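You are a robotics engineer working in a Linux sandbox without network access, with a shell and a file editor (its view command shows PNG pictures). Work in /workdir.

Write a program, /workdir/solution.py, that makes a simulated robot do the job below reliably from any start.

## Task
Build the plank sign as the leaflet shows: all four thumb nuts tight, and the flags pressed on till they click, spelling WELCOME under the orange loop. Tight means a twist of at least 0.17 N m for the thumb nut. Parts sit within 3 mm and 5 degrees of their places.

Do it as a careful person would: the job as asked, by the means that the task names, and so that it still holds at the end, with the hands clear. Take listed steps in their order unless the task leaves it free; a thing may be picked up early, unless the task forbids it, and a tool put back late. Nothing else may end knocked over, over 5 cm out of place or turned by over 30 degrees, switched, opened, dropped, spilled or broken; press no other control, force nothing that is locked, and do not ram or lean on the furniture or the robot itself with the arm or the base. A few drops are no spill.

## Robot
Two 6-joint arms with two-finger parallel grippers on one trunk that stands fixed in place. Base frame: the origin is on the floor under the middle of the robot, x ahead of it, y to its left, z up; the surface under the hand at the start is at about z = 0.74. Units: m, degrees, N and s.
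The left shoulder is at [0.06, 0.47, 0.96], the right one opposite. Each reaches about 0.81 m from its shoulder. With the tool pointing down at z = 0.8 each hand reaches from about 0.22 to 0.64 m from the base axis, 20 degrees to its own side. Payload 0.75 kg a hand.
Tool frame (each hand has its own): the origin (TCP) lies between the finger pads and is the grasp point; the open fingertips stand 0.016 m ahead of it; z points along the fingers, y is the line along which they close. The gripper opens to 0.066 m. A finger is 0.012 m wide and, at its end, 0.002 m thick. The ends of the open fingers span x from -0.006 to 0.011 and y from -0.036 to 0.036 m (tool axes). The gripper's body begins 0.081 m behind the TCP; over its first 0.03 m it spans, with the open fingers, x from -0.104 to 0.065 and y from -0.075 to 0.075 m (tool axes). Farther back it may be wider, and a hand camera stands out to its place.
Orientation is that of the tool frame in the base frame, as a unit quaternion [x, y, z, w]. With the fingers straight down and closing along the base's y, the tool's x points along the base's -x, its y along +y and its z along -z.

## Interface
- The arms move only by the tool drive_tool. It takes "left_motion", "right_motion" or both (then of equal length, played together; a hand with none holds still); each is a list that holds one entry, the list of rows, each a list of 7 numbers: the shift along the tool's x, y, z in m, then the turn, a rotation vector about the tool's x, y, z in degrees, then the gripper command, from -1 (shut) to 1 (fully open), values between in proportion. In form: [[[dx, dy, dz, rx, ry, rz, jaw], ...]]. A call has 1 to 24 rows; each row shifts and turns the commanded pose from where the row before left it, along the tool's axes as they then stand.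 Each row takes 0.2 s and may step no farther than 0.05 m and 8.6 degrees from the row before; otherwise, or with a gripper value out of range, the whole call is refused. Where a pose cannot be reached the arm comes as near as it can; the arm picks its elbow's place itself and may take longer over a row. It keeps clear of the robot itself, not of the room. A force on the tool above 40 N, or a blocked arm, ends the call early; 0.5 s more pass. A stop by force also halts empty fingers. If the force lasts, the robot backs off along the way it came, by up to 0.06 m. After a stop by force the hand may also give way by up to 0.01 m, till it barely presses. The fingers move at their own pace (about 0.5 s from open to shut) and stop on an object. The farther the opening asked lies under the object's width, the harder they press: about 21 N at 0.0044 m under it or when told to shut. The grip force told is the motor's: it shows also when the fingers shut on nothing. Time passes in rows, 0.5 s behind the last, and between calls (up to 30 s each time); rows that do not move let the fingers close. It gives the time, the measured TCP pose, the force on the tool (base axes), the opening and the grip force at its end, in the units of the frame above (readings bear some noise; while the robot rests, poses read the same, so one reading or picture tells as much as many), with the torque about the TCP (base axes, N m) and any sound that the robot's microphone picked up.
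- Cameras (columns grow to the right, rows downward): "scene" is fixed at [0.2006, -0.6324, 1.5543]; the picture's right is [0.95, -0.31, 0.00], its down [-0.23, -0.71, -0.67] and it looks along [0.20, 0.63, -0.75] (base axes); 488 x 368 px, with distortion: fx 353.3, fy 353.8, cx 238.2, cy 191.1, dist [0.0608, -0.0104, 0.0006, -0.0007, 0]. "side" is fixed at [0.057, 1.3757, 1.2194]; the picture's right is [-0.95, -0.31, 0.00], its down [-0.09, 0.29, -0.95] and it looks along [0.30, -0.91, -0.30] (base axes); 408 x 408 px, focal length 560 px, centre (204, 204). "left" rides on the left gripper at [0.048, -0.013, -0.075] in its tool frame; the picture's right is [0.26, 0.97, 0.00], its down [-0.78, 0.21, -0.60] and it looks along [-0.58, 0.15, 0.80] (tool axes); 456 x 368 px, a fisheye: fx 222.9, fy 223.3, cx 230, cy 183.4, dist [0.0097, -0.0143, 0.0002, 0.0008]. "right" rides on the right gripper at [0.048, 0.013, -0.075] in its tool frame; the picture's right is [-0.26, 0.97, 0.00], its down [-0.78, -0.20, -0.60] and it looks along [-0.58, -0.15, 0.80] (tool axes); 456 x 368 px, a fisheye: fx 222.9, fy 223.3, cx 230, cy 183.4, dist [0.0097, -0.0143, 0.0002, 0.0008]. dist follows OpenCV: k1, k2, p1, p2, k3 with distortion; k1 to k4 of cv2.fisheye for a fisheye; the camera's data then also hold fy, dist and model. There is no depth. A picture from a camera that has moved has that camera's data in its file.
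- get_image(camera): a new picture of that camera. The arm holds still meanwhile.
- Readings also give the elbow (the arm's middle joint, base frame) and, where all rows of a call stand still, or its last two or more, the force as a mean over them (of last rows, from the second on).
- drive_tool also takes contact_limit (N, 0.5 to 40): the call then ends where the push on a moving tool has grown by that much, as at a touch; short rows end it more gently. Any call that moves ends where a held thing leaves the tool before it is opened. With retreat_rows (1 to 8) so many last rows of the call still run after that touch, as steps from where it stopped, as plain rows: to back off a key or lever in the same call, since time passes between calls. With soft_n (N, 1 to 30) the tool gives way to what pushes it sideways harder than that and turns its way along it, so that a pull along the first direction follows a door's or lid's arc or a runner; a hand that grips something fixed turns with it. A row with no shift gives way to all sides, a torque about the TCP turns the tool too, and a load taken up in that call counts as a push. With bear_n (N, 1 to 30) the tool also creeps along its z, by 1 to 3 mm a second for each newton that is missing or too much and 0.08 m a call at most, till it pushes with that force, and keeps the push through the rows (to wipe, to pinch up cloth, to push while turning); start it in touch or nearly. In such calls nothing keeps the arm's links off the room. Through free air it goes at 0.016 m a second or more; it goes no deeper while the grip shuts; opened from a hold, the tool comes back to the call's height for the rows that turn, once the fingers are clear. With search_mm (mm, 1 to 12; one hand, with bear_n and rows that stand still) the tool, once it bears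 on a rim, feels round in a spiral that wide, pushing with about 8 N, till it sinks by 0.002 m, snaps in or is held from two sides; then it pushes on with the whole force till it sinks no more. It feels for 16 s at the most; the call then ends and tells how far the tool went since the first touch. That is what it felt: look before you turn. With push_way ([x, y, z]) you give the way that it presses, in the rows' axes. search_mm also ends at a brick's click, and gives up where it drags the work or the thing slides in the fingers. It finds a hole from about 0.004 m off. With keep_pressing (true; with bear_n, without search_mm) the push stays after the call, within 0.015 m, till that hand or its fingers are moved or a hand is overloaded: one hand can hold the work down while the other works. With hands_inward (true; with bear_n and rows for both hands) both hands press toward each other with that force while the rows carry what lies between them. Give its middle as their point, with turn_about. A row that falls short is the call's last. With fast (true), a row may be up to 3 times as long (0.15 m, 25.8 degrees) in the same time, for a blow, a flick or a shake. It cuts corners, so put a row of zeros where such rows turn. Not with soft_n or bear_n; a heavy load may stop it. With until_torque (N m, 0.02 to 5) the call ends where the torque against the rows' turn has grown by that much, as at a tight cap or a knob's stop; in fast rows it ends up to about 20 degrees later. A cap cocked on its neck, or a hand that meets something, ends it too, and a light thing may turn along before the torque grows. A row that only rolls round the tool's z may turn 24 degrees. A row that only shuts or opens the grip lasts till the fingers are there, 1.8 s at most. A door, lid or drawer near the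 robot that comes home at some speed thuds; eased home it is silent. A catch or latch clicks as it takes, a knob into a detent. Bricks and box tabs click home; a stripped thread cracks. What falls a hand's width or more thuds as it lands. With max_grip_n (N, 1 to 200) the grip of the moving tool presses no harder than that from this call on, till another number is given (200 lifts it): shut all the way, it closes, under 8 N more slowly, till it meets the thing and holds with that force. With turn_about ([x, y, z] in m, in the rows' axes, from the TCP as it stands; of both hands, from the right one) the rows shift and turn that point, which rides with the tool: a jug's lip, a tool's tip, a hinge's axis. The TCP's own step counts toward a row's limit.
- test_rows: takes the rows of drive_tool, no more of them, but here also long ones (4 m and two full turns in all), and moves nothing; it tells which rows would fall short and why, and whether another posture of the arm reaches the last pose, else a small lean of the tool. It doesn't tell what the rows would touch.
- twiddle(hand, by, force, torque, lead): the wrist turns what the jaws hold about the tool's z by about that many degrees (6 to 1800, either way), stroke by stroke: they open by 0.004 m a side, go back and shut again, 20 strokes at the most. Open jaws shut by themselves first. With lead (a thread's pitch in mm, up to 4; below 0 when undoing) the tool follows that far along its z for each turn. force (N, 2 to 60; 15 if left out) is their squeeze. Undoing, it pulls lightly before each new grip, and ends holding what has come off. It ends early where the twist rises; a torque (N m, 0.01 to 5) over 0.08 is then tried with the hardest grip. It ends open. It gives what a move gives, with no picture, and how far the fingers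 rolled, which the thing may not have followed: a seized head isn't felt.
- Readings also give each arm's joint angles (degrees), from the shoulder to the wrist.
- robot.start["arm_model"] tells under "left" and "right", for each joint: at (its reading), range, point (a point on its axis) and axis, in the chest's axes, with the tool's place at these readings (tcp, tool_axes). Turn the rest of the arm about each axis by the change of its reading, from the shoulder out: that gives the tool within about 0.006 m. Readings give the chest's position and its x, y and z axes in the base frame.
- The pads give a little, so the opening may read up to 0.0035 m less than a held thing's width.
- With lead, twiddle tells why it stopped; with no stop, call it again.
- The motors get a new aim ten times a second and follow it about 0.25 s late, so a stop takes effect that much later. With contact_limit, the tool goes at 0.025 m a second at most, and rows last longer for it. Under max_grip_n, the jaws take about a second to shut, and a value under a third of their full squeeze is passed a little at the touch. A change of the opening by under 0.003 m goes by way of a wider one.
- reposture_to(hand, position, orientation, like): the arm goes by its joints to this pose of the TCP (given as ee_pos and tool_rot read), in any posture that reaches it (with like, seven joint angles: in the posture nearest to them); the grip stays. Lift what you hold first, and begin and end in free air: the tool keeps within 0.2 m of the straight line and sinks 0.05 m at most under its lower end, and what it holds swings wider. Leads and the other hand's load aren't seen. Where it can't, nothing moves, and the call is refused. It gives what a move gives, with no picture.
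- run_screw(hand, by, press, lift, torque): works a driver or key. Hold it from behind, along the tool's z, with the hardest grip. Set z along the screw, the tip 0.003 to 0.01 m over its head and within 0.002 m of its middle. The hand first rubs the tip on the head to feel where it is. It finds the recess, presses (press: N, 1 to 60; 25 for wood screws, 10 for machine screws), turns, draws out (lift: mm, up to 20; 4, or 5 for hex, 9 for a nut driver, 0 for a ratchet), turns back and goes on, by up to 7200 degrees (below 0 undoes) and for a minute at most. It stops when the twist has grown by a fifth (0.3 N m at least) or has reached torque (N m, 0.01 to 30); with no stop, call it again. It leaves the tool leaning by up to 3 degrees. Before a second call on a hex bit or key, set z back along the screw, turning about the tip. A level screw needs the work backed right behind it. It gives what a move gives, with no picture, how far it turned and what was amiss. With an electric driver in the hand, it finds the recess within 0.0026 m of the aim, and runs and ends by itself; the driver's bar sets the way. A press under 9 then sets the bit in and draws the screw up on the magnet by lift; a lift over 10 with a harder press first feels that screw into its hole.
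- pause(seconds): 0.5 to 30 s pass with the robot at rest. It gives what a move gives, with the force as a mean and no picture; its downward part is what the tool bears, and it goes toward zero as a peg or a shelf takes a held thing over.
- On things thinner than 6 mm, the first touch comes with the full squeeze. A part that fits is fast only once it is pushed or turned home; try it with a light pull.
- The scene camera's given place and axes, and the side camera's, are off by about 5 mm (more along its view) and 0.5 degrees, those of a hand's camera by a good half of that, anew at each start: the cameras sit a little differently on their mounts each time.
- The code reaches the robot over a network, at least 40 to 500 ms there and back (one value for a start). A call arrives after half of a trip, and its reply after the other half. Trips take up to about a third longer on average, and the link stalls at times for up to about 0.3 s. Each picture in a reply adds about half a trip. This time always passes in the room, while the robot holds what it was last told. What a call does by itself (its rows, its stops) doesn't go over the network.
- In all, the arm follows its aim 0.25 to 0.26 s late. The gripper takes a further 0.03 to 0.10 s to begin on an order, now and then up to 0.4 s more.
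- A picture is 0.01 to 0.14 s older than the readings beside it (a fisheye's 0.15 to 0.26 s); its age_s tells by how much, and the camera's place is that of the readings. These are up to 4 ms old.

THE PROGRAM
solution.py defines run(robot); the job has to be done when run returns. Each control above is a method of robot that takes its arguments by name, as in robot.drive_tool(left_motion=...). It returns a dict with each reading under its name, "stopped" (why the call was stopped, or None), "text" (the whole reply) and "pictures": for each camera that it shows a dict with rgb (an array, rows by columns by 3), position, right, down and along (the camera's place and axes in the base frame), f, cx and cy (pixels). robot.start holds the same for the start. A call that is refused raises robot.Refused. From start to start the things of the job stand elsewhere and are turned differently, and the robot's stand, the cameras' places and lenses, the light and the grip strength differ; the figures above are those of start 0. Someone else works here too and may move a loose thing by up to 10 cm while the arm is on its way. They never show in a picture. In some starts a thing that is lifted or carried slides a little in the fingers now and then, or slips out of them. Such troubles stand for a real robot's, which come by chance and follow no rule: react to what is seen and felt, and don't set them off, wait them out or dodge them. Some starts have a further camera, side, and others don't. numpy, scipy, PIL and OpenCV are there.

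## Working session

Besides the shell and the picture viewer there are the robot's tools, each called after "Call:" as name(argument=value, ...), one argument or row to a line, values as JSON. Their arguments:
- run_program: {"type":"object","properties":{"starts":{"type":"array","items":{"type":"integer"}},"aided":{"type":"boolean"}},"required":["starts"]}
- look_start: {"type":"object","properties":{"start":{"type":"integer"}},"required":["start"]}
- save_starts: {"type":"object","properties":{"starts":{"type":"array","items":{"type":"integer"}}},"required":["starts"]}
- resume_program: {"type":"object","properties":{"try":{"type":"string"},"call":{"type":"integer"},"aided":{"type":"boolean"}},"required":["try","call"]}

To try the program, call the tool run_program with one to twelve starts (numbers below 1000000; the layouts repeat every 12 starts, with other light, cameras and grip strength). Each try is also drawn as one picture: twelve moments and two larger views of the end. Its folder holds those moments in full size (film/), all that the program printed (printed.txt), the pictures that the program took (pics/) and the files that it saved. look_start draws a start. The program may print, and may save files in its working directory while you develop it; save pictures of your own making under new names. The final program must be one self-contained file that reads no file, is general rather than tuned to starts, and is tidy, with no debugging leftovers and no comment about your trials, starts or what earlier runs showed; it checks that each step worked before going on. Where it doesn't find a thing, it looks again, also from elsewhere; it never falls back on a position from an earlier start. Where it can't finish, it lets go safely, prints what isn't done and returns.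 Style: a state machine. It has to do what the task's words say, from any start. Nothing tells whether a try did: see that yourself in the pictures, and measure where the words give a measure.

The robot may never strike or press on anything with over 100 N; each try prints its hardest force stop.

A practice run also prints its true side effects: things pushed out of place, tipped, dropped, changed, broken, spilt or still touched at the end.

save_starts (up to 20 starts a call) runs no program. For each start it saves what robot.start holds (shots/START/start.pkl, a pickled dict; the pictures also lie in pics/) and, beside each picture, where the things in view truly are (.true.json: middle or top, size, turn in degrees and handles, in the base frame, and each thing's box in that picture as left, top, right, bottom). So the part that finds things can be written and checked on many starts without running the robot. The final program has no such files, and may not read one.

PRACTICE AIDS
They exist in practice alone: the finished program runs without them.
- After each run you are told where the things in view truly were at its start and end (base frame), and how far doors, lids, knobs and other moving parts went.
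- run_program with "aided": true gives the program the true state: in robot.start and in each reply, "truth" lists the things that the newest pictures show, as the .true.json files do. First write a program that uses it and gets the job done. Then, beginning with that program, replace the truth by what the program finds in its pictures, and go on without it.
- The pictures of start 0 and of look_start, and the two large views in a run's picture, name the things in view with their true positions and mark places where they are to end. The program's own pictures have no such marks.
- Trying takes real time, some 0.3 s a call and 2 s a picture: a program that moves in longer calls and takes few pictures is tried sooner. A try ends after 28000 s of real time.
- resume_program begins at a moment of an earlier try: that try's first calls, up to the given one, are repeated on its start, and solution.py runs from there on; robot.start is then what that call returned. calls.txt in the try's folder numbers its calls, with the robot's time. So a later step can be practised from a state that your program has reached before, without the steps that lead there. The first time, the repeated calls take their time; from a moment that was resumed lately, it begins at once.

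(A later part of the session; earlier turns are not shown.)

```bash
cd /workdir; cat src/cam.py src/fit.py
```

```text
import cv2

LENS_FIELD = 1.02
FINGER_HULLS = [np.array(hull) * MM for hull in (
    [(9.5, 0, 15), (-2, 0, 15), (9.5, 2, 15), (-2, 2, 15), (20.5, 5.6, -40), (20, 23.5, -40), (-20, 6.7, -57),
     (-20, 25, -57)],
    [(x, y, z) for y in (6, 27) for x, z in ((19, -38), (26, -44), (27.5, -52), (21, -62), (21, -70), (-22, -70),
                                             (-22, -55))])]


class View:
    """One picture with its lens; points are given in the camera's own frame."""

    def __init__(self, picture, arm=None):
        axes = np.array([picture['right'], picture['down'], picture['along']], float).T
        self.T = pose(Rot.from_matrix(axes).as_matrix(), picture['position'])
        self.f = np.array([picture['f'], picture.get('fy', picture['f'])])
        self.c = np.array([picture['cx'], picture['cy']])
        self.dist = np.array(picture.get('dist', np.zeros(5)), float)
        self.fisheye = picture.get('model') == 'fisheye'
        self.rgb = np.asarray(picture['rgb'], np.float32)
        self.arm, self.tool, self.mount = arm, self.T, np.eye(4)
        self.clear = np.zeros(self.rgb.shape[:2], np.float32)
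        self.clear[3:-3, 3:-3] = 1
        self.reckoned, self.lever = self.T, np.eye(6)
        self.spread = np.array([0.02 * MM] * 3 + [0.01 * DEG] * 3)
        if arm is not None:
            self.joints, self.width = arm.exact_joints(self.T @ inv(arm.nominal_mount), arm.joints), arm.width
            self.reckon()
            self.mask_fingers(arm.width)
        self.correct(np.zeros(6))
        level = np.sqrt(self.rgb + 10)
        rough = np.linalg.norm(level - cv2.blur(level, (5, 5)), axis=2)
        self.grain = 0.03 + 0.7 * float(np.median(rough[self.clear > 0]))

    def reckon(self):
        self.mount = self.arm.mount
        self.reckoned, self.lever = self.arm.forward(self.joints)
        self.correct(np.zeros(6))

    def correct(self, twist):
        self.tool = shifted(self.reckoned, twist)
        self.T = self.tool @ self.mount

    def mask_fingers(self, width):
        rows, columns = np.indices(self.clear.shape)
        self.clear[np.hypot(columns - self.c[0], rows - self.c[1]) > LENS_FIELD * self.f[0]] = 0
        for side in (-1, 1):
            for hull in FINGER_HULLS:
                corners = apply(inv(self.mount), (hull + [0, width / 2, 0]) * [1, side, 1])
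                share = np.linspace(0, 1, 7)[:, None, None, None]
                lines = self.project((corners[:, None] * share + corners * (1 - share)).reshape(-1, 3))
                outline = cv2.convexHull(np.round(lines).astype(np.int32))
                cv2.fillConvexPoly(self.clear, outline, 0)
                cv2.polylines(self.clear, [outline], True, 0, 9)

    def project(self, X):
        r = np.hypot(X[..., 0], X[..., 1]) + 1e-12
        k = self.dist
        if self.fisheye:
            t = np.arctan2(r, X[..., 2])
            q = t * t
            s = t * (1 + q * (k[0] + q * (k[1] + q * (k[2] + q * k[3])))) / r
        else:
            s = 1 / np.maximum(X[..., 2], 1e-3)
            q = np.minimum((r * s) ** 2, 3.0)
            s = s * (1 + q * (k[0] + q * k[1]))
        return self.c + self.f * X[..., :2] * s[..., None]

    def rays(self, pixels):
        m = (np.asarray(pixels, float) - self.c) / self.f
        d = np.linalg.norm(m, axis=-1) + 1e-12
        k, t = self.dist, d.copy()
        for _ in range(8):
            q = t * t
            t = d / (1 + q * (k[0] + q * (k[1] + (q * (k[2] + q * k[3]) if self.fisheye else 0))))
        t = t if self.fisheye else np.arctan(t)
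        return np.concatenate([m * (np.sin(t) / d)[..., None], np.cos(t)[..., None]], -1)


def sample(image, pixels, how=cv2.INTER_LINEAR):
    pixels = np.asarray(pixels, np.float32)
    grid = pixels.reshape(-1, pixels.shape[-2], 2) if pixels.ndim > 2 else pixels[:, None]
    out = cv2.remap(image, grid, None, how, borderMode=cv2.BORDER_CONSTANT)
    return out.reshape(pixels.shape[:-1] + image.shape[2:])
OUTLINE, CREASE, IN_HOLE, ON_POST = range(4)


def shifted(T, twist):
    return pose(rotation(twist[3:]) @ T[:3, :3], T[:3, 3] + twist[:3])


def difference(T, base):
    return np.r_[T[:3, 3] - base[:3, 3], rotvec(T[:3, :3] @ base[:3, :3].T)]


def tint(rgb):
    """Colour apart from brightness: red against green, and blue against green."""
    level = np.log(np.maximum(rgb, 0) + 10)
    return np.stack([level[..., 0] - level[..., 1], level[..., 2] - level[..., 1]], -1)


def lift(xy, z=0.0):
    xy = np.asarray(xy, float)
    return np.concatenate([xy, np.broadcast_to(z, xy.shape[:-1])[..., None]], -1)


def edge_points(shape, eye, focal, holes=True):
    """Points on the edges that are seen from the eye: place, tangent, a point just inside, kind, blur in pixels."""
    rows = []

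    def add(P, tangent, inward, kind, doubt=0.0):
        rows.append(np.c_[P, np.broadcast_to(tangent, P.shape), P + 0.2 * MM * inward, np.full(len(P), kind),
                          np.broadcast_to(doubt, len(P))])

    def pixels(P, step, tangent):
        ray = P - eye
        across = np.cross(ray, tangent)
        return focal * np.abs(across @ step) / np.linalg.norm(across, axis=1) / np.linalg.norm(ray, axis=1)

    for a, side, length, normal in zip(shape.outline, shape.sides, shape.lengths, lift(shape.normals)):
        count = max(1, int(length / (3 * MM)))
        P = lift(a + side * ((np.arange(count) + 0.5) / count)[:, None])
        tangent = lift(side / length)
        if (eye - P[0]) @ normal < 0:
            add(P, tangent, -normal, OUTLINE)
            continue
        wall = pixels(P, UP * shape.height, tangent)
        wide = wall > 3.5
        add(P[wide], tangent, -normal, CREASE)
        add(P[wide] - UP * shape.height, tangent, UP, OUTLINE, 0.3)
        add(P[~wide] - UP * shape.height * 0.6, tangent, -normal, OUTLINE, wall[~wide] * 0.6)
    around = lift(ring(1.0, 12))
    for centre in shape.holes if holes else ():
        add(lift(centre) + around * shape.hole_radius, np.cross(UP, around), around, IN_HOLE)
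    for x, y, height, tip in shape.posts:
        away = unit([x - eye[0], y - eye[1], 0])
        heights = np.arange(1 * MM, height - 1.9 * MM, 1.5 * MM)
        if np.hypot(x - eye[0], y - eye[1]) > 0.2 * (eye[2] - height):
            for side in (np.cross(UP, away), np.cross(away, UP)):
                add(lift(np.tile([x, y], (len(heights), 1)), heights) + side * POST, UP, -side, ON_POST)
        far, near = around[around @ away > 0.3], around[around @ away < -0.3]
        add([x, y, height] + far * tip, np.cross(UP, far), -far, ON_POST, 0.3)
        add([x, y, 0] + near * POST, np.cross(UP, near), -near, ON_POST, 0.3)
    rows = np.vstack(rows)
    return rows[:, :3], rows[:, 3:6], rows[:, 6:9], rows[:, 9].astype(int), rows[:, 10]


def find_edges(view, X, tangents, inner, reach, masked=True):
    """Looks across each expected edge; gives its strongest steps with the colours on both sides."""
    at = view.project(X)
    along = view.project(X + 0.2 * MM * tangents) - at
    spacing = np.linalg.norm(along, axis=1) * 15
    along /= np.linalg.norm(along, axis=1)[:, None] + 1e-12
    normal = np.c_[along[:, 1], -along[:, 0]]
    normal *= np.where(((view.project(inner) - at) * normal).sum(1) > 0, -1, 1)[:, None]
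    steps = np.arange(-reach - 2.5, reach + 2.6, 0.5)
    line = at[:, None] + steps[:, None] * normal[:, None]
    colour = sum(sample(view.rgb, line + k * along[:, None], cv2.INTER_CUBIC) for k in (-1.2, 0, 1.2)) / 3
    clear = (sample(view.clear, line)[:, 5:-5] > 0.99) | (not masked)
    level = np.sqrt(np.maximum(colour, 0) + 10)
    narrow = level[:, 7:-3] - level[:, 3:-7]
    strength = np.linalg.norm(narrow, axis=2)
    soft = np.minimum(np.linalg.norm(level[:, 10:] - level[:, 7:-3], axis=2),
                      np.linalg.norm(level[:, 3:-7] - level[:, :-10], axis=2))
    peak = np.zeros_like(clear)
    peak[:, 1:-1] = (strength[:, 1:-1] > strength[:, :-2]) & (strength[:, 1:-1] >= strength[:, 2:])
    sharp = np.maximum(strength - 0.8 * soft, 0) * (peak & clear)
    best = np.argsort(-sharp, 1)[:, :4].clip(1, strength.shape[1] - 2)
    row = np.arange(len(X))[:, None]
    a, b, c = (strength[row, best + k] for k in (-1, 0, 1))
    offset = steps[5:-5][best] + 0.25 * np.clip((a - c) / (a - 2 * b + c - 1e-9), -2, 2)
    return dict(at=at, normal=normal, offset=offset, strength=sharp[row, best], spacing=spacing,
                inside=colour[row, best + 1], outside=colour[row, best + 9])


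class Edges:
    """The edges of one thing in one picture."""

    def __init__(self, view, thing, others, reach):
        self.view, self.thing, self.count = view, thing, 0
        frame = inv(view.T) @ thing.seen_in(view)
        eye = inv(frame)[:3, 3]
        if eye[2] < 0.01:
            return
        P, tangent, inner, kind, doubt = edge_points(thing.shape, eye, view.f[0], not thing.mounted)
        X = apply(frame, P)
        keep = (X[:, 2] > 0.02) & (sample(view.clear, view.project(X)) > 0.99)
        for other in others:
            if other is not thing and keep.any() and not (other.name == 'hand' and other.parent is view.arm):
                into = inv(other.seen_in(view)) @ view.T
                keep &= ~other.shape.hides(into[:3, 3], apply(into, X), 1.5 * MM)
        self.count = int(keep.sum())
        if not self.count:
            return
        self.P, self.kind, self.doubt = P[keep], kind[keep], doubt[keep]
        found = find_edges(view, X[keep], tangent[keep] @ frame[:3, :3].T, apply(frame, inner[keep]), reach)
        self.normal = found['normal']
        self.place = (found['at'] * self.normal).sum(1)[:, None] + found['offset']
        self.share = np.where(self.kind < IN_HOLE, np.minimum(1, found['spacing'] / 4), 0.7)
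        self.merit = self.judge(found, frame)
        self.noise = view.grain / (found['strength'] + 1e-3)

    def judge(self, found, frame):
        view, thing = self.view, self.thing
        inside, outside = tint(found['inside']), tint(found['outside'])
        merit = np.minimum(found['strength'] / (3 * view.grain), 1) ** 2 * np.sqrt(found['strength'])
        face = view.project(apply(frame, self.P[self.kind <= CREASE] * [0.8, 0.6, 0]))
        face = face[sample(view.clear, face) > 0.99] if len(face) else face
        if thing.shape is BOARD:
            greyer = (inside - outside) @ [-0.6, 0.8]
            return merit * np.where((self.kind == ON_POST)[:, None], np.clip(0.4 + np.abs(greyer) * 6, 0, 1), 1)
        if len(face) > 3:
            own = np.median(tint(sample(view.rgb, face)), axis=0)
            spread = 0.12 + 0.3 * np.linalg.norm(own)
            like_in, like_out = (np.exp(-0.5 * ((side - own) ** 2).sum(2) / spread ** 2) for side in (inside, outside))
            gates = [0.03 + like_in * (1.05 - like_out), 0.03 + 0.5 * like_in * like_out,
                     like_in * (found['inside'].sum(2) > found['outside'].sum(2)),
                     like_out * (found['inside'].sum(2) > found['outside'].sum(2))]
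            merit = merit * np.choose(self.kind[:, None], gates)
        return merit

    def equations(self, slack):
        """Weighted distances to the best edges, and how they change with a shift and a turn about the origin."""
        view = self.view
        world = apply(self.thing.seen_in(view), self.P)
        X = apply(inv(view.T), world)
        at = (view.project(X) * self.normal).sum(1)
        slope = np.stack([(view.project(X + 1e-5 * axis) * self.normal).sum(1) - at for axis in view.T[:3, :3]], 1) / 1e-5
        miss = at[:, None] - self.place
        variance = 0.16 + self.doubt[:, None] ** 2 + np.minimum(self.noise, 3) ** 2
        near = 1 / (1 + miss ** 2 / (slack ** 2 + 2 * variance))
        vote = self.merit * near ** 2
        row, best = np.arange(len(at)), vote.argmax(1)
        trust = vote[row, best] / (vote.sum(1) + 0.02) * near[row, best] ** 2
        self.miss = miss[row, best]
        self.hit = (np.abs(self.miss) < 1.2 + self.doubt) & (self.merit[row, best] > 0.08)
        weight = np.sqrt(self.share * trust / (variance[row, best] + 0.1 * slack ** 2))
        return self.miss * weight, slope * weight[:, None], world


def adjust(views, things, reaches, others=(), shared=None):
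    """Moves the things, and a little the cameras, till the modelled edges lie on those in the pictures.

    shared maps an arm to the spread of the unknowns that all of its pictures have in common (see View.lever).
    """
    shared = shared or {}
    slots, size = {}, 0
    for key, width in [(t, 6) for t in things] + [(v, 6) for v in views] + [(a, len(s)) for a, s in shared.items()]:
        slots[key] = slice(size, size + width)
        size += width
    common = {arm: np.zeros(len(spread)) for arm, spread in shared.items()}
    own = {view: np.zeros(6) for view in views}
    for view in views:
        view.correct(np.zeros(6))
    for reach in reaches:
        groups = [Edges(view, thing, list(things) + list(others), reach) for view in views for thing in things]
        groups = [group for group in groups if group.count]
        for slack in np.geomspace(0.7 * reach, max(0.2 * reach, 0.5), 4):
            H, g = np.zeros((size, size)), np.zeros(size)

            def add(where, J, r):
                H[np.ix_(where, where)] += J.T @ J
                g[where] += J.T @ r

            index = np.arange(size)
            for thing in things:
                add(index[slots[thing]], *thing.expectation())
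            for view in views:
                add(index[slots[view]], np.diag(1 / view.spread), own[view] / view.spread)
            for arm, spread in shared.items():
                add(index[slots[arm]], np.diag(1 / spread), common[arm] / spread)
            for group in groups:
                r, slope, world = group.equations(slack)
                view, thing, blocks = group.view, group.thing, []
                while thing in slots:
                    frame = thing.base_in(view)[:3, :3]
                    arm = world - thing.seen_in(view)[:3, 3]
                    blocks.append((thing, np.c_[slope @ frame, np.cross(arm, slope) @ frame]))
                    thing = thing.parent
                if view.arm is None or thing is not view.arm:
                    J = -np.c_[slope, np.cross(world - view.tool[:3, 3], slope)]
                    blocks += [(view, J)] + ([(view.arm, J @ view.lever)] if view.arm in shared else [])
                add(np.concatenate([index[slots[key]] for key, _ in blocks]), np.hstack([J for _, J in blocks]), r)
            step = -np.linalg.solve(H, g)
            for thing in things:
                thing.local = shifted(thing.local, step[slots[thing]])
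            for arm in shared:
                common[arm] += step[slots[arm]]
            for view in views:
                own[view] += step[slots[view]]
                view.correct(own[view] + (view.lever @ common[view.arm] if view.arm in shared else 0))
    covariance = np.linalg.inv(H)
    for thing in things:
        mine = [group for group in groups if group.thing is thing]
        thing.support = sum(group.share.sum() for group in mine)
        thing.match = sum((group.share * group.hit).sum() for group in mine) / max(thing.support, 1e-6)
        thing.error = np.sqrt(np.diag(covariance)[slots[thing]])
    for view in views:
        view.groups = [group for group in groups if group.view is view]
        view.error = np.sqrt(np.diag(covariance)[slots[view]])
    return common


class Thing:
    """A part of the sign. Its pose is kept in the frame of its parent: the table (None), the board or a hand."""

    def __init__(self, name, shape, local=None):
        self.name, self.shape = name, shape
        self.parent, self.mounted = None, False
        self.local = self.expected = local
        self.spread = np.array([20 * MM, 20 * MM, 0.3 * MM, 0.1 * DEG, 0.1 * DEG, 20 * DEG])
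        self.support = self.match = 0.0

    def base_in(self, view):
        return np.eye(4) if self.parent is None else self.parent.seen_in(view)

    def seen_in(self, view):
        return self.base_in(view) @ self.local

    @property
    def T(self):
        return self.seen_in(None)

    def expect(self, local, *spread):
        self.local, self.expected = local.copy(), local.copy()
        self.spread = np.array(spread) * [MM, MM, MM, DEG, DEG, DEG]

    def expectation(self):
        return np.diag(1 / self.spread), difference(self.local, self.expected) / self.spread


FINGER_EDGES = np.array([[(9.34, 2.67, 15), (16.33, 15.58, -18)], [(8, 0, 16.12), (-2.5, 0, 15.16)],
                         [(-0.5, 0, 15), (-11.74, 3.02, -17)]]) * MM


def mount_shift(views):
    """How far a hand's camera sits from its given place, from the outlines of the open fingers in its pictures."""
    share = np.linspace(0.15, 0.85, 10)[:, None, None]
    ends = FINGER_EDGES + [0, views[0].width / 2, 0]
    points = (ends[:, 0] * (1 - share) + ends[:, 1] * share).reshape(-1, 3)
    tangents = np.tile([unit(b - a) for a, b in ends], (len(share), 1))
    inner = points + 0.005 * ([3 * MM, 4 * MM + views[0].width / 2, 0] - points)
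    points, tangents, inner = (np.vstack([a, a * [1, -1, 1]]) for a in (points, tangents, inner))
    mount, shift = views[0].arm.nominal_mount, np.zeros(3)
    for reach in (22, 14, 8, 4, 3):
        frame = inv(pose(None, shift) @ mount)
        X, slopes, misses = apply(frame, points), [], []
        for view in views:
            found = find_edges(view, X, tangents @ frame[:3, :3].T, apply(frame, inner), reach, masked=False)
            dark = found['inside'].sum(2)
            merit = found['strength'] * (found['inside'].max(2) < 80) * (found['outside'].sum(2) > 2 * dark)
            row, best = np.arange(len(X)), merit.argmax(1)
            slope = np.stack([((view.project(X - 1e-5 * axis) - found['at']) * found['normal']).sum(1) / 1e-5
                              for axis in frame[:3, :3].T], 1)
            good = merit[row, best] > 1
            slopes.append(slope[good])
            misses.append(found['offset'][row, best][good])
        slope, miss, step = np.vstack(slopes), np.concatenate(misses), np.zeros(3)
        for slack in np.geomspace(reach, 0.5, 6):
            weighted = slope / (1 + ((miss - slope @ step) / slack) ** 2)[:, None] ** 2
            step = np.linalg.solve(weighted.T @ slope + np.eye(3) * 1e5, weighted.T @ miss)
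        shift += step
    return shift
```

```bash
cd /workdir; cat src/arm.py src/x_base.py
```

```text
FRICTION = np.radians([0.09, 0.7, 0.2, 0.06, 0.05, 0.05])
LOOSE = np.array([1.5 * MM] * 3 + [0.5 * DEG] * 3)
WRIST, OPENING, TIP = 0.2, 66 * MM, 16 * MM
REACH = 0.575
FLIP = down((0, 0, 0))
HAND_BODIES = [(Shape(box(34, 76), 0.040), 0.004, -0.024), (Shape(box(56, 124), 0.056), 0.0, -0.080),
               (Shape(box(190, 150), 0.080), -0.03, -0.155)]


class Trouble(Exception):
    """A step did not go as it should."""


class Arm:
    """One arm. Poses are those that the tool truly has, as far as the calibration knows."""

    def __init__(self, robot, side):
        self.robot, self.side = robot, side
        self.outward = 1 if side == 'left' else -1
        self.chain = Chain(robot.start['arm_model'][side], np.array(robot.start['chest position']))
        self.shoulder = self.chain.point[1]
        self.nominal_mount = inv(self.chain.home) @ View(robot.start['pictures'][side]).T
        self.mount = self.nominal_mount.copy()
        self.errors = np.zeros(12)
        self.jaw, self.held, self.parent = 1.0, None, None
        self.bodies = [Thing('hand', shape, pose(FLIP[:3, :3], (x, 0, z))) for shape, x, z in HAND_BODIES]
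        for body in self.bodies:
            body.parent = self
        self.read(robot.start)
        self.resume()

    def read(self, reply):
        self.reply = reply
        self.reading = pose(Rot.from_quat(reply[self.side + '_tool_rot']).as_matrix(), reply[self.side + '_ee_pos'])
        rough = np.radians(np.array(reply[self.side + '_joint angles'])[self.chain.used])
        self.joints = self.exact_joints(self.reading, rough)
        self.width = reply[self.side + '_width']
        self.force = np.array(reply[self.side + '_contact_force'])

    def exact_joints(self, reading, rough):
        joints = self.chain.inverse(reading, rough)
        return rough if joints is None or np.abs(joints - rough).max() > 3 * DEG else joints

    def resume(self, lead=0.0):
        """Takes the present place as the beginning of the next move."""
        self.goal, self.lead = self.joints.copy(), lead + np.zeros(6)
        self.aim = self.chain.forward(self.goal + self.lead)[0]

    def forward(self, joints):
        """The true pose at these joint readings, and how it changes with the twelve calibration errors."""
        T, J = self.chain.forward(joints + self.errors[:6])
        lever = np.c_[J, np.eye(6)[:, :3], np.r_[T[:3, :3], np.zeros((3, 3))]]
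        T[:3, 3] += lever[:3, 6:] @ self.errors[6:]
        return T, lever

    def inverse(self, T, seed):
        flange = pose(T[:3, :3], T[:3, 3] - self.errors[6:9] - T[:3, :3] @ self.errors[9:])
        joints = self.chain.inverse(flange, seed + self.errors[:6])
        return None if joints is None else joints - self.errors[:6]

    @property
    def tool(self):
        return self.forward(self.joints)[0]

    @property
    def target(self):
        return self.forward(self.goal)[0]

    def seen_in(self, view):
        return view.tool if view is not None and view.arm is self else self.tool

    def stretch(self, T):
        return np.linalg.norm(T[:3, 3] - WRIST * T[:3, 2] - self.shoulder)

    def posture(self, T):
        """Joint readings for a pose with the hand about upright, or None where the arm does not get there."""
        if not 0.24 < self.stretch(T) < REACH + 0.008:
            return None
        out = T[:3, 3] - WRIST * T[:3, 2] - self.shoulder
        seed = self.chain.at.copy()
        home = self.chain.home[:3, 3] - self.shoulder
        swing = np.arctan2(out[1], out[0]) - np.arctan2(home[1], home[0])
        seed[0] += swing * self.chain.axis[0, 2]
        seed[5] += wrapped(heading(T) - heading(self.chain.home) - swing) * np.sign(self.chain.axis[5, 2])
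        joints = self.inverse(T, seed)
        if joints is None:
            return None
        joints[5] = wrapped(joints[5])
        room = np.minimum(joints - self.chain.range[:, 0], self.chain.range[:, 1] - joints)
        return joints if room.min() > 4 * DEG and joints[4] > 12 * DEG else None

    def line(self, T, step=0.03, start=None):
        """Joint readings along the straight way to a pose."""
        start = self.goal if start is None else start
        end = self.posture(T)
        if end is None:
            raise Trouble(f'the {self.side} hand does not reach {T[:3, 3].round(3)}')
        begin = self.forward(start)[0]
        middle = self.forward((start + end) / 2)[0]
        turn = sum(np.linalg.norm(difference(middle, other)[3:]) for other in (begin, T))
        count = int(max(np.linalg.norm(T[:3, 3] - begin[:3, 3]) / step, turn / (6.5 * DEG))) + 1
        path = []
        for share in np.arange(1, count + 1) / count:
            between = start + share * (end - start)
            wanted = pose(self.forward(between)[0][:3, :3], begin[:3, 3] + share * (T[:3, 3] - begin[:3, 3]))
            joints = self.inverse(wanted, between) if self.stretch(wanted) < REACH + 0.012 else None
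            path.append(between if joints is None else joints)
        return path

    def rows_to(self, joints, lead):
        aim = self.chain.forward(joints + lead)[0]
        step = inv(self.aim) @ aim
        turn = rotvec(step[:3, :3])
        parts = int(max(np.linalg.norm(step[:3, 3]) / 0.049, np.linalg.norm(turn) / (8.5 * DEG))) + 1
        self.goal, self.lead, self.aim = joints, lead, aim
        return [[*map(float, rotation(-turn * k / parts) @ step[:3, 3] / parts), *map(float, np.degrees(turn) / parts),
                 self.jaw] for k in range(parts)]

    def still(self, count):
        return [[0.0] * 6 + [self.jaw]] * count

    def follow(self, path, **options):
        """Drives through joint readings; each joint's aim leads it by what its friction holds back."""
        rows = []
        for joints in path:
            rows += self.rows_to(joints, np.clip(self.lead + 8 * (joints - self.goal), -FRICTION, FRICTION))
        rows += self.still(2)
        return all(self.drive(rows[first:first + 24], **options) for first in range(0, len(rows), 24))

    def drive(self, rows, **options):
        """Sends rows; tells whether they all ran."""
        reply = self.robot.drive_tool(**{self.side + '_motion': [rows]}, **options)
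        self.read(reply)
        if reply['stopped'] or 'out of reach' in reply['text']:
            self.resume()
            return False
        return True

    def move(self, T, step=0.03, **options):
        return self.follow(self.line(T, step), **options)

    def shift(self, by, step=0.03, **options):
        return self.move(pose(None, by) @ self.target, step, **options)

    def nudge(self, twist, leeway):
        """A small correction from where the tool stands, by the joints that give it with the least turning."""
        self.resume(self.lead)
        before, J = self.joints, self.forward(self.joints)[1][:, :6] / leeway[:, None]
        change = np.zeros(6)
        for _ in range(3):
            cost = np.where(change * self.lead < 0, 4.0, 1.0) / (0.6 * DEG) ** 2
            change = np.linalg.solve(J.T @ J + np.diag(cost), J.T @ (twist / leeway))
        moving = np.abs(change) > 0.025 * DEG
        limit = np.where(moving, np.sign(change) * FRICTION, self.lead)
        done = self.drive(self.rows_to(before + change, self.lead + 0.7 * (limit - self.lead)) + self.still(1))
        if done:
            stuck = moving & ((self.joints - before) * np.sign(change) < 0.4 * np.abs(change))
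            self.resume(np.where(stuck, 0.5 * limit, limit))
        return done

    def settle(self, T, leeway=LOOSE):
        """Goes to a pose and takes out what the arm's weight and friction leave of the way."""
        if not self.move(T):
            return False
        for _ in range(6):
            miss = difference(T, self.tool)
            if (np.abs(miss) < leeway).all() or not self.nudge(miss, leeway):
                break
        self.resume(self.lead)
        return True

    def grip(self, width, **options):
        self.jaw = float(np.clip(2 * width / OPENING - 1, -1, 1))
        return self.drive(self.still(1), **options)

    def picture(self):
        view = View(self.robot.get_image(camera=self.side)['pictures'][self.side], self)
        self.joints = view.joints
        return view
import pickle, time
np.set_printoptions(precision=2,suppress=True,linewidth=200)
SC=np.array([MM]*3+[DEG]*3)
CALIBRATION = np.r_[[3 * DEG] * 6, [3 * MM] * 3, [1 * MM] * 3]
LOG=[]
OUT=open('out.txt','w',buffering=1)
def print(*a): __builtins__['print'](*a,file=OUT) if isinstance(__builtins__,dict) else __builtins__.print(*a,file=OUT)

class Spy:
    def __init__(s,r): s.r=r; s.start=r.start; s.Refused=r.Refused; s.truth=r.start.get('truth'); s.say=False; LOG.append(dict(kind='start',start=r.start))
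    def __getattr__(s,n):
        def f(**k):
            o=getattr(s.r,n)(**k)
            if 'truth' in o and n=='get_image': s.truth=o['truth']
            LOG.append(dict(kind=n,args=k,reply=o))
            t=o['text']; t=t[:t.find('clock')].strip()
            if n!='get_image' and (t or o['stopped']): print('  >',n,t,'|',o['stopped'])
            return o
        return f
def truth_things(truth):
    out=[]
    for t in truth:
        n=t['name']; x,y,z=t['centre']; yaw=t['yaw']; top=t['foot_top_z'][1]
        if 'board' in n: T=flat(x,y,.754,yaw)@pose(None,(0,-.0205,0)); s=BOARD
        elif 'black' in n: T=flat(x,y,top-.0075,yaw)@pose(None,(-.0085,0,0)); s=ARROW
        elif 'plank' in n: T=flat(x,y,top,yaw); s=PLANK
        elif 'strap' in n: T=flat(x,y,top,yaw+90); s=STRAP
        elif 'nut' in n: T=flat(x,y,top,yaw); s=NUT
        else: T=flat(x,y,top,yaw); s=FLAG
        if t['tilt']: continue
        th=Thing(n,s); th.expect(T,3,3,.5,.05,.05,1); th.true=T
        out.append(th)
    return out
SURVEY={'left':[(.36,.06,-20),(.46,.17,-30),(.50,.38,0),(.50,.62,0),(.33,.62,0),(.33,.36,0),(.42,.32,-90),(.40,.2,70)],
        'right':[(.36,-.06,20),(.46,-.17,30),(.50,-.42,0),(.33,-.42,0),(.33,-.22,0),(.40,-.25,90),(.40,-.2,-70)]}
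def park(a): a.move(down([.3,.45*a.outward,.98]),.045)
def survey(robot):
    arms={h:Arm(robot,h) for h in('left','right')}; views={}
    park(arms['right'])
    for h,a in arms.items():
        views[h]=[]
        for x,y,yaw in SURVEY[h]:
            try: a.move(down([x,y,.92],yaw,-15),.045)
            except Trouble as e: print(e); continue
            views[h].append(a.picture())
        park(a)
    return arms,views
def calibrate(arms,views,things):
    for h,a in arms.items():
        sh=mount_shift(views[h]); a.mount=pose(None,sh)@a.nominal_mount
        keep=[t.spread for t in things]
        for t in things: t.spread=t.spread*.02
        for v in views[h]: v.reckon(); v.spread=SC*[.7,.7,.7,.15,.15,.15]
        a.errors+=adjust(views[h],things,(30,20,12,8,5),shared={a:CALIBRATION})[a]
        for t,k in zip(things,keep): t.spread=k
        for v in views[h]: v.reckon()
    c=adjust(views['left']+views['right'],things,(6,4,3),shared={a:CALIBRATION for a in arms.values()})
    for a in arms.values():
        a.errors+=c[a]; print(a.side,'mount',(a.mount-a.nominal_mount)[:3,3]/MM,a.errors[:6]/DEG,a.errors[6:]/MM)
    print([(t.name[:6],round(float(t.match),2)) for t in things])
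def save(): pickle.dump(LOG,open('log.pkl','wb'))
def setup(robot):
    robot=Spy(robot); arms,views=survey(robot); things=truth_things(robot.start['truth']); t=time.time(); calibrate(arms,views,things); print('cal s',time.time()-t)
    return robot,arms['left'],arms['right'],things,{t.name:t for t in things}
def level(T): return flat(*T[:3,3],np.degrees(heading(T)))
def look(arm,things,others=(),reaches=(8,5,3,3),spread=(6,6,2,.25,.25,3),watcher=None):
    v=arm.picture(); vs=[v]
    if watcher: vs.append(watcher.picture()); vs[1].spread=SC*[5,5,4,.4,.4,.6]
    for t in things:
        if t.parent is None: t.expect(level(t.local),*spread)
    adjust(vs,things,reaches,list(others)+arm.bodies)
    cv2.imwrite(f'o{len(LOG):04d}.jpg',np.hstack([draw(v) for v in vs]))
    return v
def draw(v,scale=2,gam=.8):
    im=np.ascontiguousarray(((v.rgb[:,:,::-1]/255)**gam*255*(0.55+0.45*v.clear[...,None])).astype(np.uint8)); im=cv2.resize(im,None,fx=scale,fy=scale,interpolation=cv2.INTER_CUBIC)
    for g in getattr(v,'groups',[]):
        u=v.project(apply(inv(v.T)@g.thing.seen_in(v),g.P))
        for p,h in zip((u+.5)*scale-.5,g.hit): cv2.circle(im,(int(p[0]*16),int(p[1]*16)),12,(255,255,0) if h else (0,0,255),-1,cv2.LINE_AA,4)
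    return im
def pick(arm,t,things,grasp,opening=OPENING):
    """grasp: tool pose in the thing's frame"""
    arm.jaw=2*opening/OPENING-1
    arm.move(pose(None,UP*.06)@t.T@grasp); look(arm,[t],things,(14,8,4,3))
    for h,lee in((.018,LOOSE),(.010,LOOSE*.6)):
        arm.settle(pose(None,UP*h)@level(t.T)@grasp,lee); v=look(arm,[t],things); print('pick',t.name,round(t.match,2),difference(v.tool,level(t.T)@grasp)/SC,t.error/SC)
    arm.settle(level(t.T)@grasp,LOOSE*.7); rel=inv(arm.tool)@t.T; print('at grasp',difference(arm.tool,level(t.T)@grasp)/SC,arm.force)
    arm.grip(0); print('width',arm.width,arm.reply[arm.side+'_gripper_force'],difference(arm.tool,level(t.T)@grasp)/SC)
    t.parent=arm; arm.held=t
    return rel
```

```bash
cd /workdir; cat src/x5.py dev.py mont.py lay.py
```

```text
FINE=SC*[.35,.35,.8,.3,.3,.1]
def grasp_of(depth,yaw=0,tilt=0,x=3.5*MM): return pose(None,(0,0,-depth))@down((0,0,0),yaw,tilt)@pose(None,(-x,0,-TIP))
def choose(arms,t,dest,grasps):
    best=None
    for a in arms:
        for g in grasps:
            qs=[a.posture(pose(None,UP*h)@T@g) for T in (level(t.T),dest) for h in (0,.06)]
            if all(q is not None for q in qs):
                c=max(abs(q[5]) for q in qs)/20+max(a.stretch(T@g) for T in (t.T,dest))
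                if best is None or c<best[0]: best=(c,a,g)
    return best[1:] if best else (None,None)
def lift_(a,t,things,g,opening=OPENING):
    rel=pick(a,t,things,g,opening)
    rel[1,3]=0
    t.expect(rel,1.5,.7,1,1,1,3 if t.shape is not NUT else .01)
    a.shift(UP*(.81-t.T[2,3]+t.shape.height-.008)); look(a,[t],things); print('in hand',round(t.match,2),difference(t.local,inv(g))/SC,t.error/SC)
def align(a,t,B,things,seat,h,watcher=None,lee=FINE):
    mounted=[p for p in things if p.parent is B]
    want=lambda h: level(B.T)@pose(None,UP*h)@seat@inv(t.local)
    a.move(want(.81-(B.T@seat)[2,3]+t.shape.height-.008)); look(a,[B,t]+mounted,things,(14,8,4,3),watcher=watcher)
    a.move(want(h+.004))
    for i in range(10):
        v=look(a,[B,t]+mounted,things,watcher=watcher)
        e=difference(B.T@pose(None,UP*h)@seat@inv(t.local),v.tool)
        print(' ',i,round(B.match,2),round(t.match,2),'err',e/SC)
        if (np.abs(e)<lee*1.6).all(): break
        a.nudge(e,lee)
    a.resume(a.lead)
def sink(a,t,B,things,seat,steps,watcher=None):
    T0=a.tool; mounted=[p for p in things if p.parent is B]
    for d in steps:
        a.shift(-UP*d*MM,.001); v=look(a,[B,t]+mounted,things,watcher=watcher)
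        print('  down',d,difference(a.tool,T0)[:3]/MM,a.force,'rel',difference(inv(B.T)@t.seen_in(v),seat)/SC)
    return difference(inv(B.T)@t.seen_in(v),seat)
def leave(a,t,B,things,seat,width):
    a.grip(width); t.parent=B; a.held=None; t.expect(seat,1,1,3,1,.5,2); t.mounted=True
    a.shift(UP*.045); a.grip(OPENING); mounted=[p for p in things if p.parent is B]
    look(a,[B]+mounted,things); print('placed',t.name,round(t.match,2),difference(t.local,seat)/SC); t.expect(t.local,.3,.3,.3,.1,.1,.3)
def run(robot):
    try: go(robot)
    finally: save()
def go(robot):
    robot,L,R,things,N=setup(robot)
    B=N['sign backing board']
    goal=flat(.35,.06,.754,90)
    a,g=choose((L,R),B,goal,[pose(None,(s*END,k*ROW/2,0))@grasp_of(-3*MM,y) for s in(-1,1) for k in(-1,1) for y in (0,180)])
    rel=pick(a,B,things,g); B.parent=None; a.held=None
    T=goal@g; T[2,3]=a.target[2,3]; a.move(T,.008); print('dragged',a.force,a.width); a.grip(OPENING); B.local=level(a.tool@rel); a.shift(UP*.06); look(a,[B],things,(14,8,4,3)); print('board',B.match,difference(B.T,goal)/SC); park(a)
    for name,y,top in (('purple plank',ROW,STUD_HEIGHT),('black plank',0,DOWEL_HEIGHT),('green plank',-ROW,STUD_HEIGHT)):
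        P=N[name]; seat=flat(0,y,8*MM); a,g=choose([L],P,B.T@seat,[grasp_of(6*MM,y) for y in (0,180)])
        R.move(down([B.T[0,3]+.045,B.T[1,3]-.235,.86],0,-10))
        lift_(L,P,things,g); align(L,P,B,things,seat,top+.002,R)
        r=sink(L,P,B,things,seat,(4,3,3),R)
        if r[2]>top-.003: print('NOT IN'); L.shift(UP*.02); return
        L.shift(-UP*max(r[2]-(.001 if y>0 else .008),0),.003); leave(L,P,B,things,seat,.05)
    park(R)
    straps=[t for t in things if t.shape is STRAP]
    for P,s in zip(straps,(1,-1)):
        seat=flat(s*END,0,13*MM,90); G=[grasp_of(4.5*MM,y) for y in (0,180)]
        a,g=choose([L],P,B.T@seat,G)
        if a is None:
            mid=flat(B.T[0,3]-.042,0,.754+.013,90)
            a,g=choose([L],P,mid,G); lift_(L,P,things,g,.04); L.move(pose(None,UP*.04)@mid@inv(P.local)); look(L,[B]+[p for p in things if p.parent is B],things)
            mid=flat(B.T[0,3]-.042,0,B.T[2,3]+.013,90); L.settle(pose(None,UP*.001)@mid@inv(P.local)); L.grip(.035); P.local=mid; P.parent=None; L.shift(UP*.06); park(L)
            a,g=choose([R],P,B.T@seat,G)
        lift_(a,P,things,g,.04); align(a,P,B,things,seat,.011,lee=SC*[.35,.35,.8,.4,.4,.3]); r=sink(a,P,B,things,seat,(4,3,3))
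        if r[2]>.006: print('NOT IN'); a.shift(UP*.02); return
        leave(a,P,B,things,seat,.03)
    park(L)
    nuts=sorted([t for t in things if t.shape is NUT],key=lambda t:R.stretch(t.T@FLIP))
    for P,k in zip(nuts,(1,-1)):
        seat=flat(-END,k*ROW,26*MM); P.local=flat(*P.T[:3,3],-90)
        a,g=choose([R],P,B.T@seat@flat(0,0,0,180),[grasp_of(10*MM,y,0,0) for y in (90,)]); seat=seat@flat(0,0,0,180)
        lift_(a,P,things,g,.045); align(a,P,B,things,seat,.011,lee=SC*[.3,.3,.8,.3,.3,3]); r=sink(a,P,B,things,seat,(2,2,2))
        for n in range(3):
            T0=a.tool; r=robot.twiddle(hand=a.side,by=1800,force=15,torque=.22,lead=1.0); a.read(r); a.resume(); print('twiddled',difference(a.tool,T0)/SC,a.width,a.force)
            if 'tight' in r['text'] or 'rose' in r['text'] or r['stopped']: break
        leave(a,P,B,things,seat,.04)
    for name,k in (('orange letter flag',-3),('cream letter flag',-2),('purple letter flag',-1)):
        P=N[name]; seat=flat(k*PEG_PITCH,0,20*MM); a,g=choose([R],P,B.T@seat,[grasp_of(8*MM,y) for y in (90,-90)])
        if a is None: print('skip',name); continue
        lift_(a,P,things,g); align(a,P,B,things,seat,.0095,lee=SC*[.35,.35,.8,.4,.4,.6]); r=sink(a,P,B,things,seat,(4,3,3,3,3)); a.shift(UP*.005)
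        leave(a,P,B,things,seat,.056)
    park(R); robot.get_image(camera='scene')
import pickle,sys,glob
for f in ('kin','shapes','cam','fit','arm'): exec(open(f'/workdir/src/{f}.py').read())
from mont import mont
np.set_printoptions(precision=2,suppress=True,linewidth=200)
SC=np.array([MM]*3+[DEG]*3)
def draw(v,scale=2,gam=.8):
    im=np.ascontiguousarray(((v.rgb[:,:,::-1]/255)**gam*255*(0.55+0.45*v.clear[...,None])).astype(np.uint8)); im=cv2.resize(im,None,fx=scale,fy=scale,interpolation=cv2.INTER_CUBIC)
    for g in getattr(v,'groups',[]):
        u=v.project(apply(inv(v.T)@g.thing.seen_in(v),g.P))
        for p,h in zip((u+.5)*scale-.5,g.hit): cv2.circle(im,(int(p[0]*16),int(p[1]*16)),12,(255,255,0) if h else (0,0,255),-1,cv2.LINE_AA,4)
    return im
def truth_things(truth):
    out=[]
    for t in truth:
        n=t['name']; x,y,z=t['centre']; yaw=t['yaw']; top=t['foot_top_z'][1]
        if 'board' in n: T=flat(x,y,.754,yaw)@pose(None,(0,-.0205,0)); s=BOARD
        elif 'black' in n: T=flat(x,y,top-.0075,yaw)@pose(None,(-.0085,0,0)); s=ARROW
        elif 'plank' in n: T=flat(x,y,top,yaw); s=PLANK
        elif 'strap' in n: T=flat(x,y,top,yaw+90); s=STRAP
        elif 'nut' in n: T=flat(x,y,top,yaw); s=NUT
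        else: T=flat(x,y,top,yaw); s=FLAG
        if t['tilt']: continue
        th=Thing(n,s); th.expect(T,.4,.4,.3,.05,.05,.3)
        if s is BOARD: th.expect(T,1,1,3,.05,.05,.3)
        out.append(th)
    return out
class Replay:
        s.log=pickle.load(open(path,'rb')); s.start=s.log[0]['start']
    def views(s,arms):
        for i,l in enumerate(s.log[1:]):
            if l['kind']=='get_image':
                h=l['args']['camera']
                if h in arms:
                    v=View(l['reply']['pictures'][h],arms[h]); v.truth=l['reply'].get('truth'); v.index=i; v.note=l.get('note'); yield v
            elif 'reply' in l and 'left_ee_pos' in l['reply']:
                for a in arms.values(): a.read(l['reply'])
def last(st):
    return sorted(glob.glob(f'/workdir/runs/*_start{st}'))[-1]
import sys, cv2, numpy as np
def mont(paths, out, cols=3, scale=1.0):
    ims=[cv2.imread(p) if isinstance(p,str) else p for p in paths]
    ims=[cv2.resize(i,None,fx=scale,fy=scale,interpolation=cv2.INTER_CUBIC) for i in ims]
    h=max(i.shape[0] for i in ims); w=max(i.shape[1] for i in ims)
    rows=(len(ims)+cols-1)//cols
    M=np.zeros((rows*h,cols*w,3),np.uint8)
    for k,i in enumerate(ims):
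        M[k//cols*h:k//cols*h+i.shape[0],k%cols*w:k%cols*w+i.shape[1]]=i
    cv2.imwrite(out,M)
if __name__=='__main__':
    mont(sys.argv[4:],sys.argv[1],int(sys.argv[2]),float(sys.argv[3]))
from dev import *
import json
ims=[]
for st in range(12):
    seen={}
    for f in glob.glob(f'shots/{st}/pics/*.true.json'):
        for t in json.load(open(f))['things']: seen[(t['name'],tuple(t['centre']))]=t
    im=np.full((330,620,3),255,np.uint8)
    px=lambda p:(np.stack([330-p[...,1]*450,(0.85-p[...,0])*450],-1)).round().astype(np.int32)
    for s in (.47,-.47):
        cv2.circle(im,tuple(px(np.array([.06,s]))),int(.575*450),(200,200,200),1)
    for t in seen.values():
        t=dict(t,tilt=0); th=truth_things([t])[0]
        col={'purple':(160,0,120),'green':(0,160,0),'black':(0,0,0),'orange':(0,128,255),'end':(0,128,255),'cream':(150,200,200),'yellow':(0,220,220),'pink':(200,130,255),'thumb':(0,90,130),'sign':(90,130,170)}[t['name'].split()[0]]
        cv2.polylines(im,[px(apply(th.T,lift(th.shape.outline)))],True,col,1+(t['foot_top_z'][0]>.742))
        if th.shape is BOARD: cv2.circle(im,tuple(px(apply(th.T,[0,.08,0]))),9,(0,128,255),1)
    cv2.putText(im,str(st),(5,20),0,.7,(0,0,0),2); cv2.rectangle(im,(0,0),(619,329),(0,0,0),1)
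    ims.append(im)
mont(ims,'v/a.png',3,1)
```

```bash
cd /workdir; python3 lay.py; cat runs/012_start5/out.txt | head -80; ls runs/012_start5 | head -30
```

```text
left mount [-4.44  2.47  3.71] [-0.94  0.24 -0.16  2.73  2.19  0.64] [ 7.9   4.34  3.03 -0.93 -0.37 -0.84]
right mount [-2.69 -0.74 -0.3 ] [-0.05  0.32 -0.3  -0.14 -1.13  3.76] [-5.05 -1.12  2.21 -0.41  0.98 -0.34]
[('sign b', 0.96), ('purple', 0.96), ('black ', 0.9), ('green ', 0.97), ('end st', 0.97), ('end st', 0.97), ('thumb ', 0.86), ('thumb ', 0.89), ('thumb ', 0.93), ('thumb ', 0.96), ('orange', 0.97), ('cream ', 1.0), ('purple', 1.0), ('green ', 0.98), ('yellow', 0.98), ('pink l', 0.94)]
cal s 6.737478494644165
pick sign backing board 0.89 [ 1.15  0.02 16.5  -0.39  0.04 -0.11] [0.06 0.05 0.09 0.07 0.07 0.03]
pick sign backing board 0.9 [ 0.16  0.72  9.25 -0.17  0.14  0.03] [0.06 0.05 0.09 0.07 0.06 0.03]
at grasp [-0.84 -0.6  -0.08  0.07 -0.13  0.14] [-1.8 -1.9  2.6]
width 0.0472 26.4 [-0.54 -1.   -0.18  0.07 -0.13  0.14]
  > drive_tool  | stopped in row 8 (right hand): the held thing left the tool; the commanded pose is now the measured one
dragged [-6.3 -7.3  0.5] 0.0
board 0.5559979509729422 [ 47.15   5.11   4.12   0.16   0.13 -14.58]
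pick purple plank 1.0 [-1.26  0.39 15.99 -0.22  0.02 -0.11] [0.67 0.07 0.13 0.24 0.11 0.03]
pick purple plank 1.0 [ 0.84  0.7  11.08 -0.01 -0.1   0.13] [0.67 0.07 0.12 0.24 0.11 0.03]
at grasp [-0.49  0.18 -0.95 -0.1  -0.01 -0.05] [ 2.8 -0.7  3.5]
width 0.0396 25.8 [-1.03  0.02 -1.16  0.25  0.13  0.06]
in hand 0.98 [-0.5   0.46 -1.5   0.59  0.18  0.06] [0.73 0.05 0.17 0.68 0.09 0.03]
  0 0.55 1.0 err [-1.41  2.37 -0.72 -0.88  0.88 -0.84]
  1 0.52 1.0 err [ 1.05  2.96  2.41 -1.17 -0.01 -0.39]
  2 0.52 1.0 err [-0.49  4.5   1.02 -1.04 -0.32 -0.41]
  3 0.47 0.99 err [-0.    2.07 -1.18 -0.66  0.23 -0.26]
  4 0.58 0.99 err [-0.58  3.47 -0.88 -0.64 -0.29  0.77]
  5 0.43 1.0 err [ 0.2   1.82 -1.78 -0.37 -0.35 -0.55]
  6 0.5 1.0 err [-1.94  1.25 -0.53 -0.48 -0.45 -1.37]
  7 0.49 0.99 err [ 0.53  1.31 -2.75 -0.01 -0.02 -0.34]
  8 0.49 0.98 err [ 0.33  2.02 -1.97 -0.01  0.2  -0.06]
  9 0.55 0.99 err [ 1.23  3.34 -2.12 -0.09  0.35 -0.38]
  down 4 [-0.85 -0.07 -5.07] [-0.9  0.   3.1] rel [ 1.22  0.98 19.63  0.43 -0.56 -0.37]
  down 3 [-0.53  0.31 -7.09] [-0.3  0.4  2.6] rel [ 0.2   0.01 18.03  0.31 -0.47  0.8 ]
  down 3 [ -0.62   0.99 -10.4 ] [-1.9  3.3  3. ] rel [ 1.44 -0.18 14.6   0.57 -0.67  1.39]
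placed purple plank 0.93 [-0.11  0.08 -8.45  0.17  0.23  1.64]
pick black plank 0.96 [-0.74 -0.63 17.81 -0.04  0.15 -0.  ] [0.1  0.04 0.12 0.21 0.06 0.03]
pick black plank 0.97 [ 0.45  0.32  9.22 -0.04 -0.05 -0.03] [0.11 0.04 0.1  0.21 0.06 0.03]
at grasp [ 0.24  0.14 -0.36  0.03  0.    0.01] [2.8 0.3 3.9]
width 0.0396 26.2 [ 0.26  0.44 -0.76 -0.08 -0.12  0.01]
in hand 0.96 [ 0.34  0.4  -0.98  0.01  0.04  0.17] [0.11 0.03 0.11 0.32 0.05 0.03]
  0 0.59 0.93 err [-1.11 -6.04 -1.85  2.98 -1.35  0.31]
  1 0.59 0.93 err [ 0.43 -0.38  1.68  3.19 -0.97 -0.4 ]
  2 0.55 0.92 err [-1.01  1.69 -0.73  1.14 -0.11  0.33]
  3 0.61 0.93 err [ 0.55  2.62 -1.18  1.02  0.01 -0.24]
  4 0.56 0.94 err [-0.16  1.3  -0.39  0.33  0.18 -0.39]
  5 0.64 0.93 err [ 0.23  0.22  0.43 -0.15  0.38 -0.31]
  6 0.62 0.94 err [-0.69 -0.57  0.16 -0.12 -0.12 -0.51]
  7 0.63 0.93 err [-1.42 -2.63  1.15 -0.57 -0.27  0.08]
  8 0.61 0.94 err [-1.1  -2.25  1.64  0.22 -0.18 -0.04]
  9 0.56 0.93 err [-0.25 -1.93  1.72  0.34  0.16 -0.16]
  down 4 [ 0.59 -2.42 -2.01] [-0.5  3.8  3.2] rel [ 0.25 -1.3  14.02 -0.63  0.07 -0.26]
  down 3 [-0.35 -2.09 -4.06] [0.4 1.1 3.8] rel [ 1.12 -0.25 11.96 -0.62  0.19  0.18]
  down 3 [-0.84 -1.96 -7.89] [-1.8  3.8  3.9] rel [-0.37 -0.58  8.97 -0.34  0.09  0.2 ]
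placed black plank 0.97 [-1.16 -0.12 -0.2  -2.45  1.32  0.39]
pick green plank 1.0 [-2.16  0.27 16.58 -0.22  0.33 -0.29] [0.69 0.08 0.13 0.24 0.12 0.03]
pick green plank 1.0 [ 1.31  0.12 10.57  0.1   0.02  0.34] [0.68 0.07 0.13 0.24 0.11 0.03]
at grasp [ 0.47 -0.23 -0.02 -0.03 -0.17 -0.04] [0.1 0.  2.8]
width 0.0396 25.9 [-0.93 -0.2  -0.46 -0.06  0.18 -0.04]
in hand 1.0 [-1.32  0.35 -0.19 -0.31  0.09  0.1 ] [0.69 0.05 0.15 0.61 0.09 0.03]
  0 0.79 0.99 err [-0.89  0.42 -0.86 -1.02 -1.16 -0.2 ]
  1 0.74 1.0 err [ 0.22 -1.13  2.94 -1.04 -1.21 -0.04]
  2 0.78 1.0 err [ 0.86 -1.09  3.48 -0.6  -0.95 -0.17]
  3 0.78 0.99 err [ 0.06 -0.16 -0.17 -0.3  -0.48  0.03]
  down 4 [-1.93  0.25 -3.28] [ 3.8 -3.1  0.6] rel [ 0.67  3.1  20.46  0.09 -0.36 -0.48]
  down 3 [-1.54 -0.11 -3.69] [-4.3  3.   3.7] rel [ 0.42  2.66 20.13 -0.03 -0.33 -0.53]
  down 3 [-1.37 -0.3  -6.2 ] [-4.4  5.1  2.9] rel [-1.32  2.51 17.76 -0.02 -0.39 -0.67]
placed green plank 0.96 [0.15 1.28 2.7  0.11 1.01 0.61]
pick end strap 0.99 [ 1.36  0.12 18.52 -0.28 -0.36 -0.15] [0.08 0.04 0.15 0.24 0.16 0.05]
pick end strap 1.0 [ 0.58  0.34  9.81 -0.24 -0.06 -0.15] [0.07 0.04 0.13 0.24 0.14 0.05]
at grasp [ 0.48  0.52  0.21 -0.2  -0.03 -0.04] [2.9 0.8 5.1]
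width 0.0188 25.9 [ 0.19  0.49  0.12 -0.2   0.09 -0.04]
in hand 0.84 [ 0.32  0.14 -0.78 -0.17  0.44  0.17] [0.11 0.05 0.13 0.82 0.19 0.06]
  0 0.73 1.0 err [ 2.92  0.7  -1.15 -1.64  0.2  -0.81]
  1 0.75 0.99 err [-0.01 -0.08  0.66 -1.22  0.11 -0.12]
  2 0.7 0.96 err [ 0.03  1.09  0.81 -0.72  0.44 -0.28]
  3 0.63 0.99 err [ 0.27 -0.57  1.25 -0.78  0.34 -0.43]
  4 0.69 0.98 err [ 0.57 -0.81  1.16 -0.34 -0.16  0.18]
  5 0.69 0.96 err [ 0.48 -0.4   0.68 -0.33 -0.16 -0.03]
  down 4 [-0.1  -0.08 -4.25] [-3.   2.5  2.1] rel [ 0.48  0.36  6.9   0.34 -0.23 -0.09]
  down 3 [-1.18  0.73 -7.68] [-3.7  2.5  4.1] rel [-0.18  2.04  3.62  0.51 -0.16  0.01]
  down 3 [-0.95  0.83 -9.61] [-3.6  1.5  4.5] rel [-0.04  2.2   1.15  0.33  0.17  0.21]
placed end strap 1.0 [-0.06  1.68  0.69  0.91  0.01  0.64]
pick end strap 1.0 [ 0.23  0.33 16.51 -0.42  0.04  0.08] [0.07 0.04 0.14 0.24 0.15 0.05]
pick end strap 1.0 [-0.66 -0.26  9.55 -0.31 -0.08  0.17] [0.07 0.04 0.13 0.24 0.14 0.05]
at grasp [-0.83  0.2   0.52  0.12 -0.03  0.24] [6.  0.8 1.4]
calls.txt
film
film.png
log.pkl
o0038.jpg
o0041.jpg
o0046.jpg
o0053.jpg
o0057.jpg
o0061.jpg
o0064.jpg
o0069.jpg
o0072.jpg
o0075.jpg
o0078.jpg
o0081.jpg
o0084.jpg
o0087.jpg
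o0090.jpg
o0093.jpg
o0096.jpg
o0099.jpg
o0102.jpg
o0106.jpg
o0109.jpg
o0112.jpg
o0117.jpg
o0120.jpg
o0128.jpg
o0131.jpg
```

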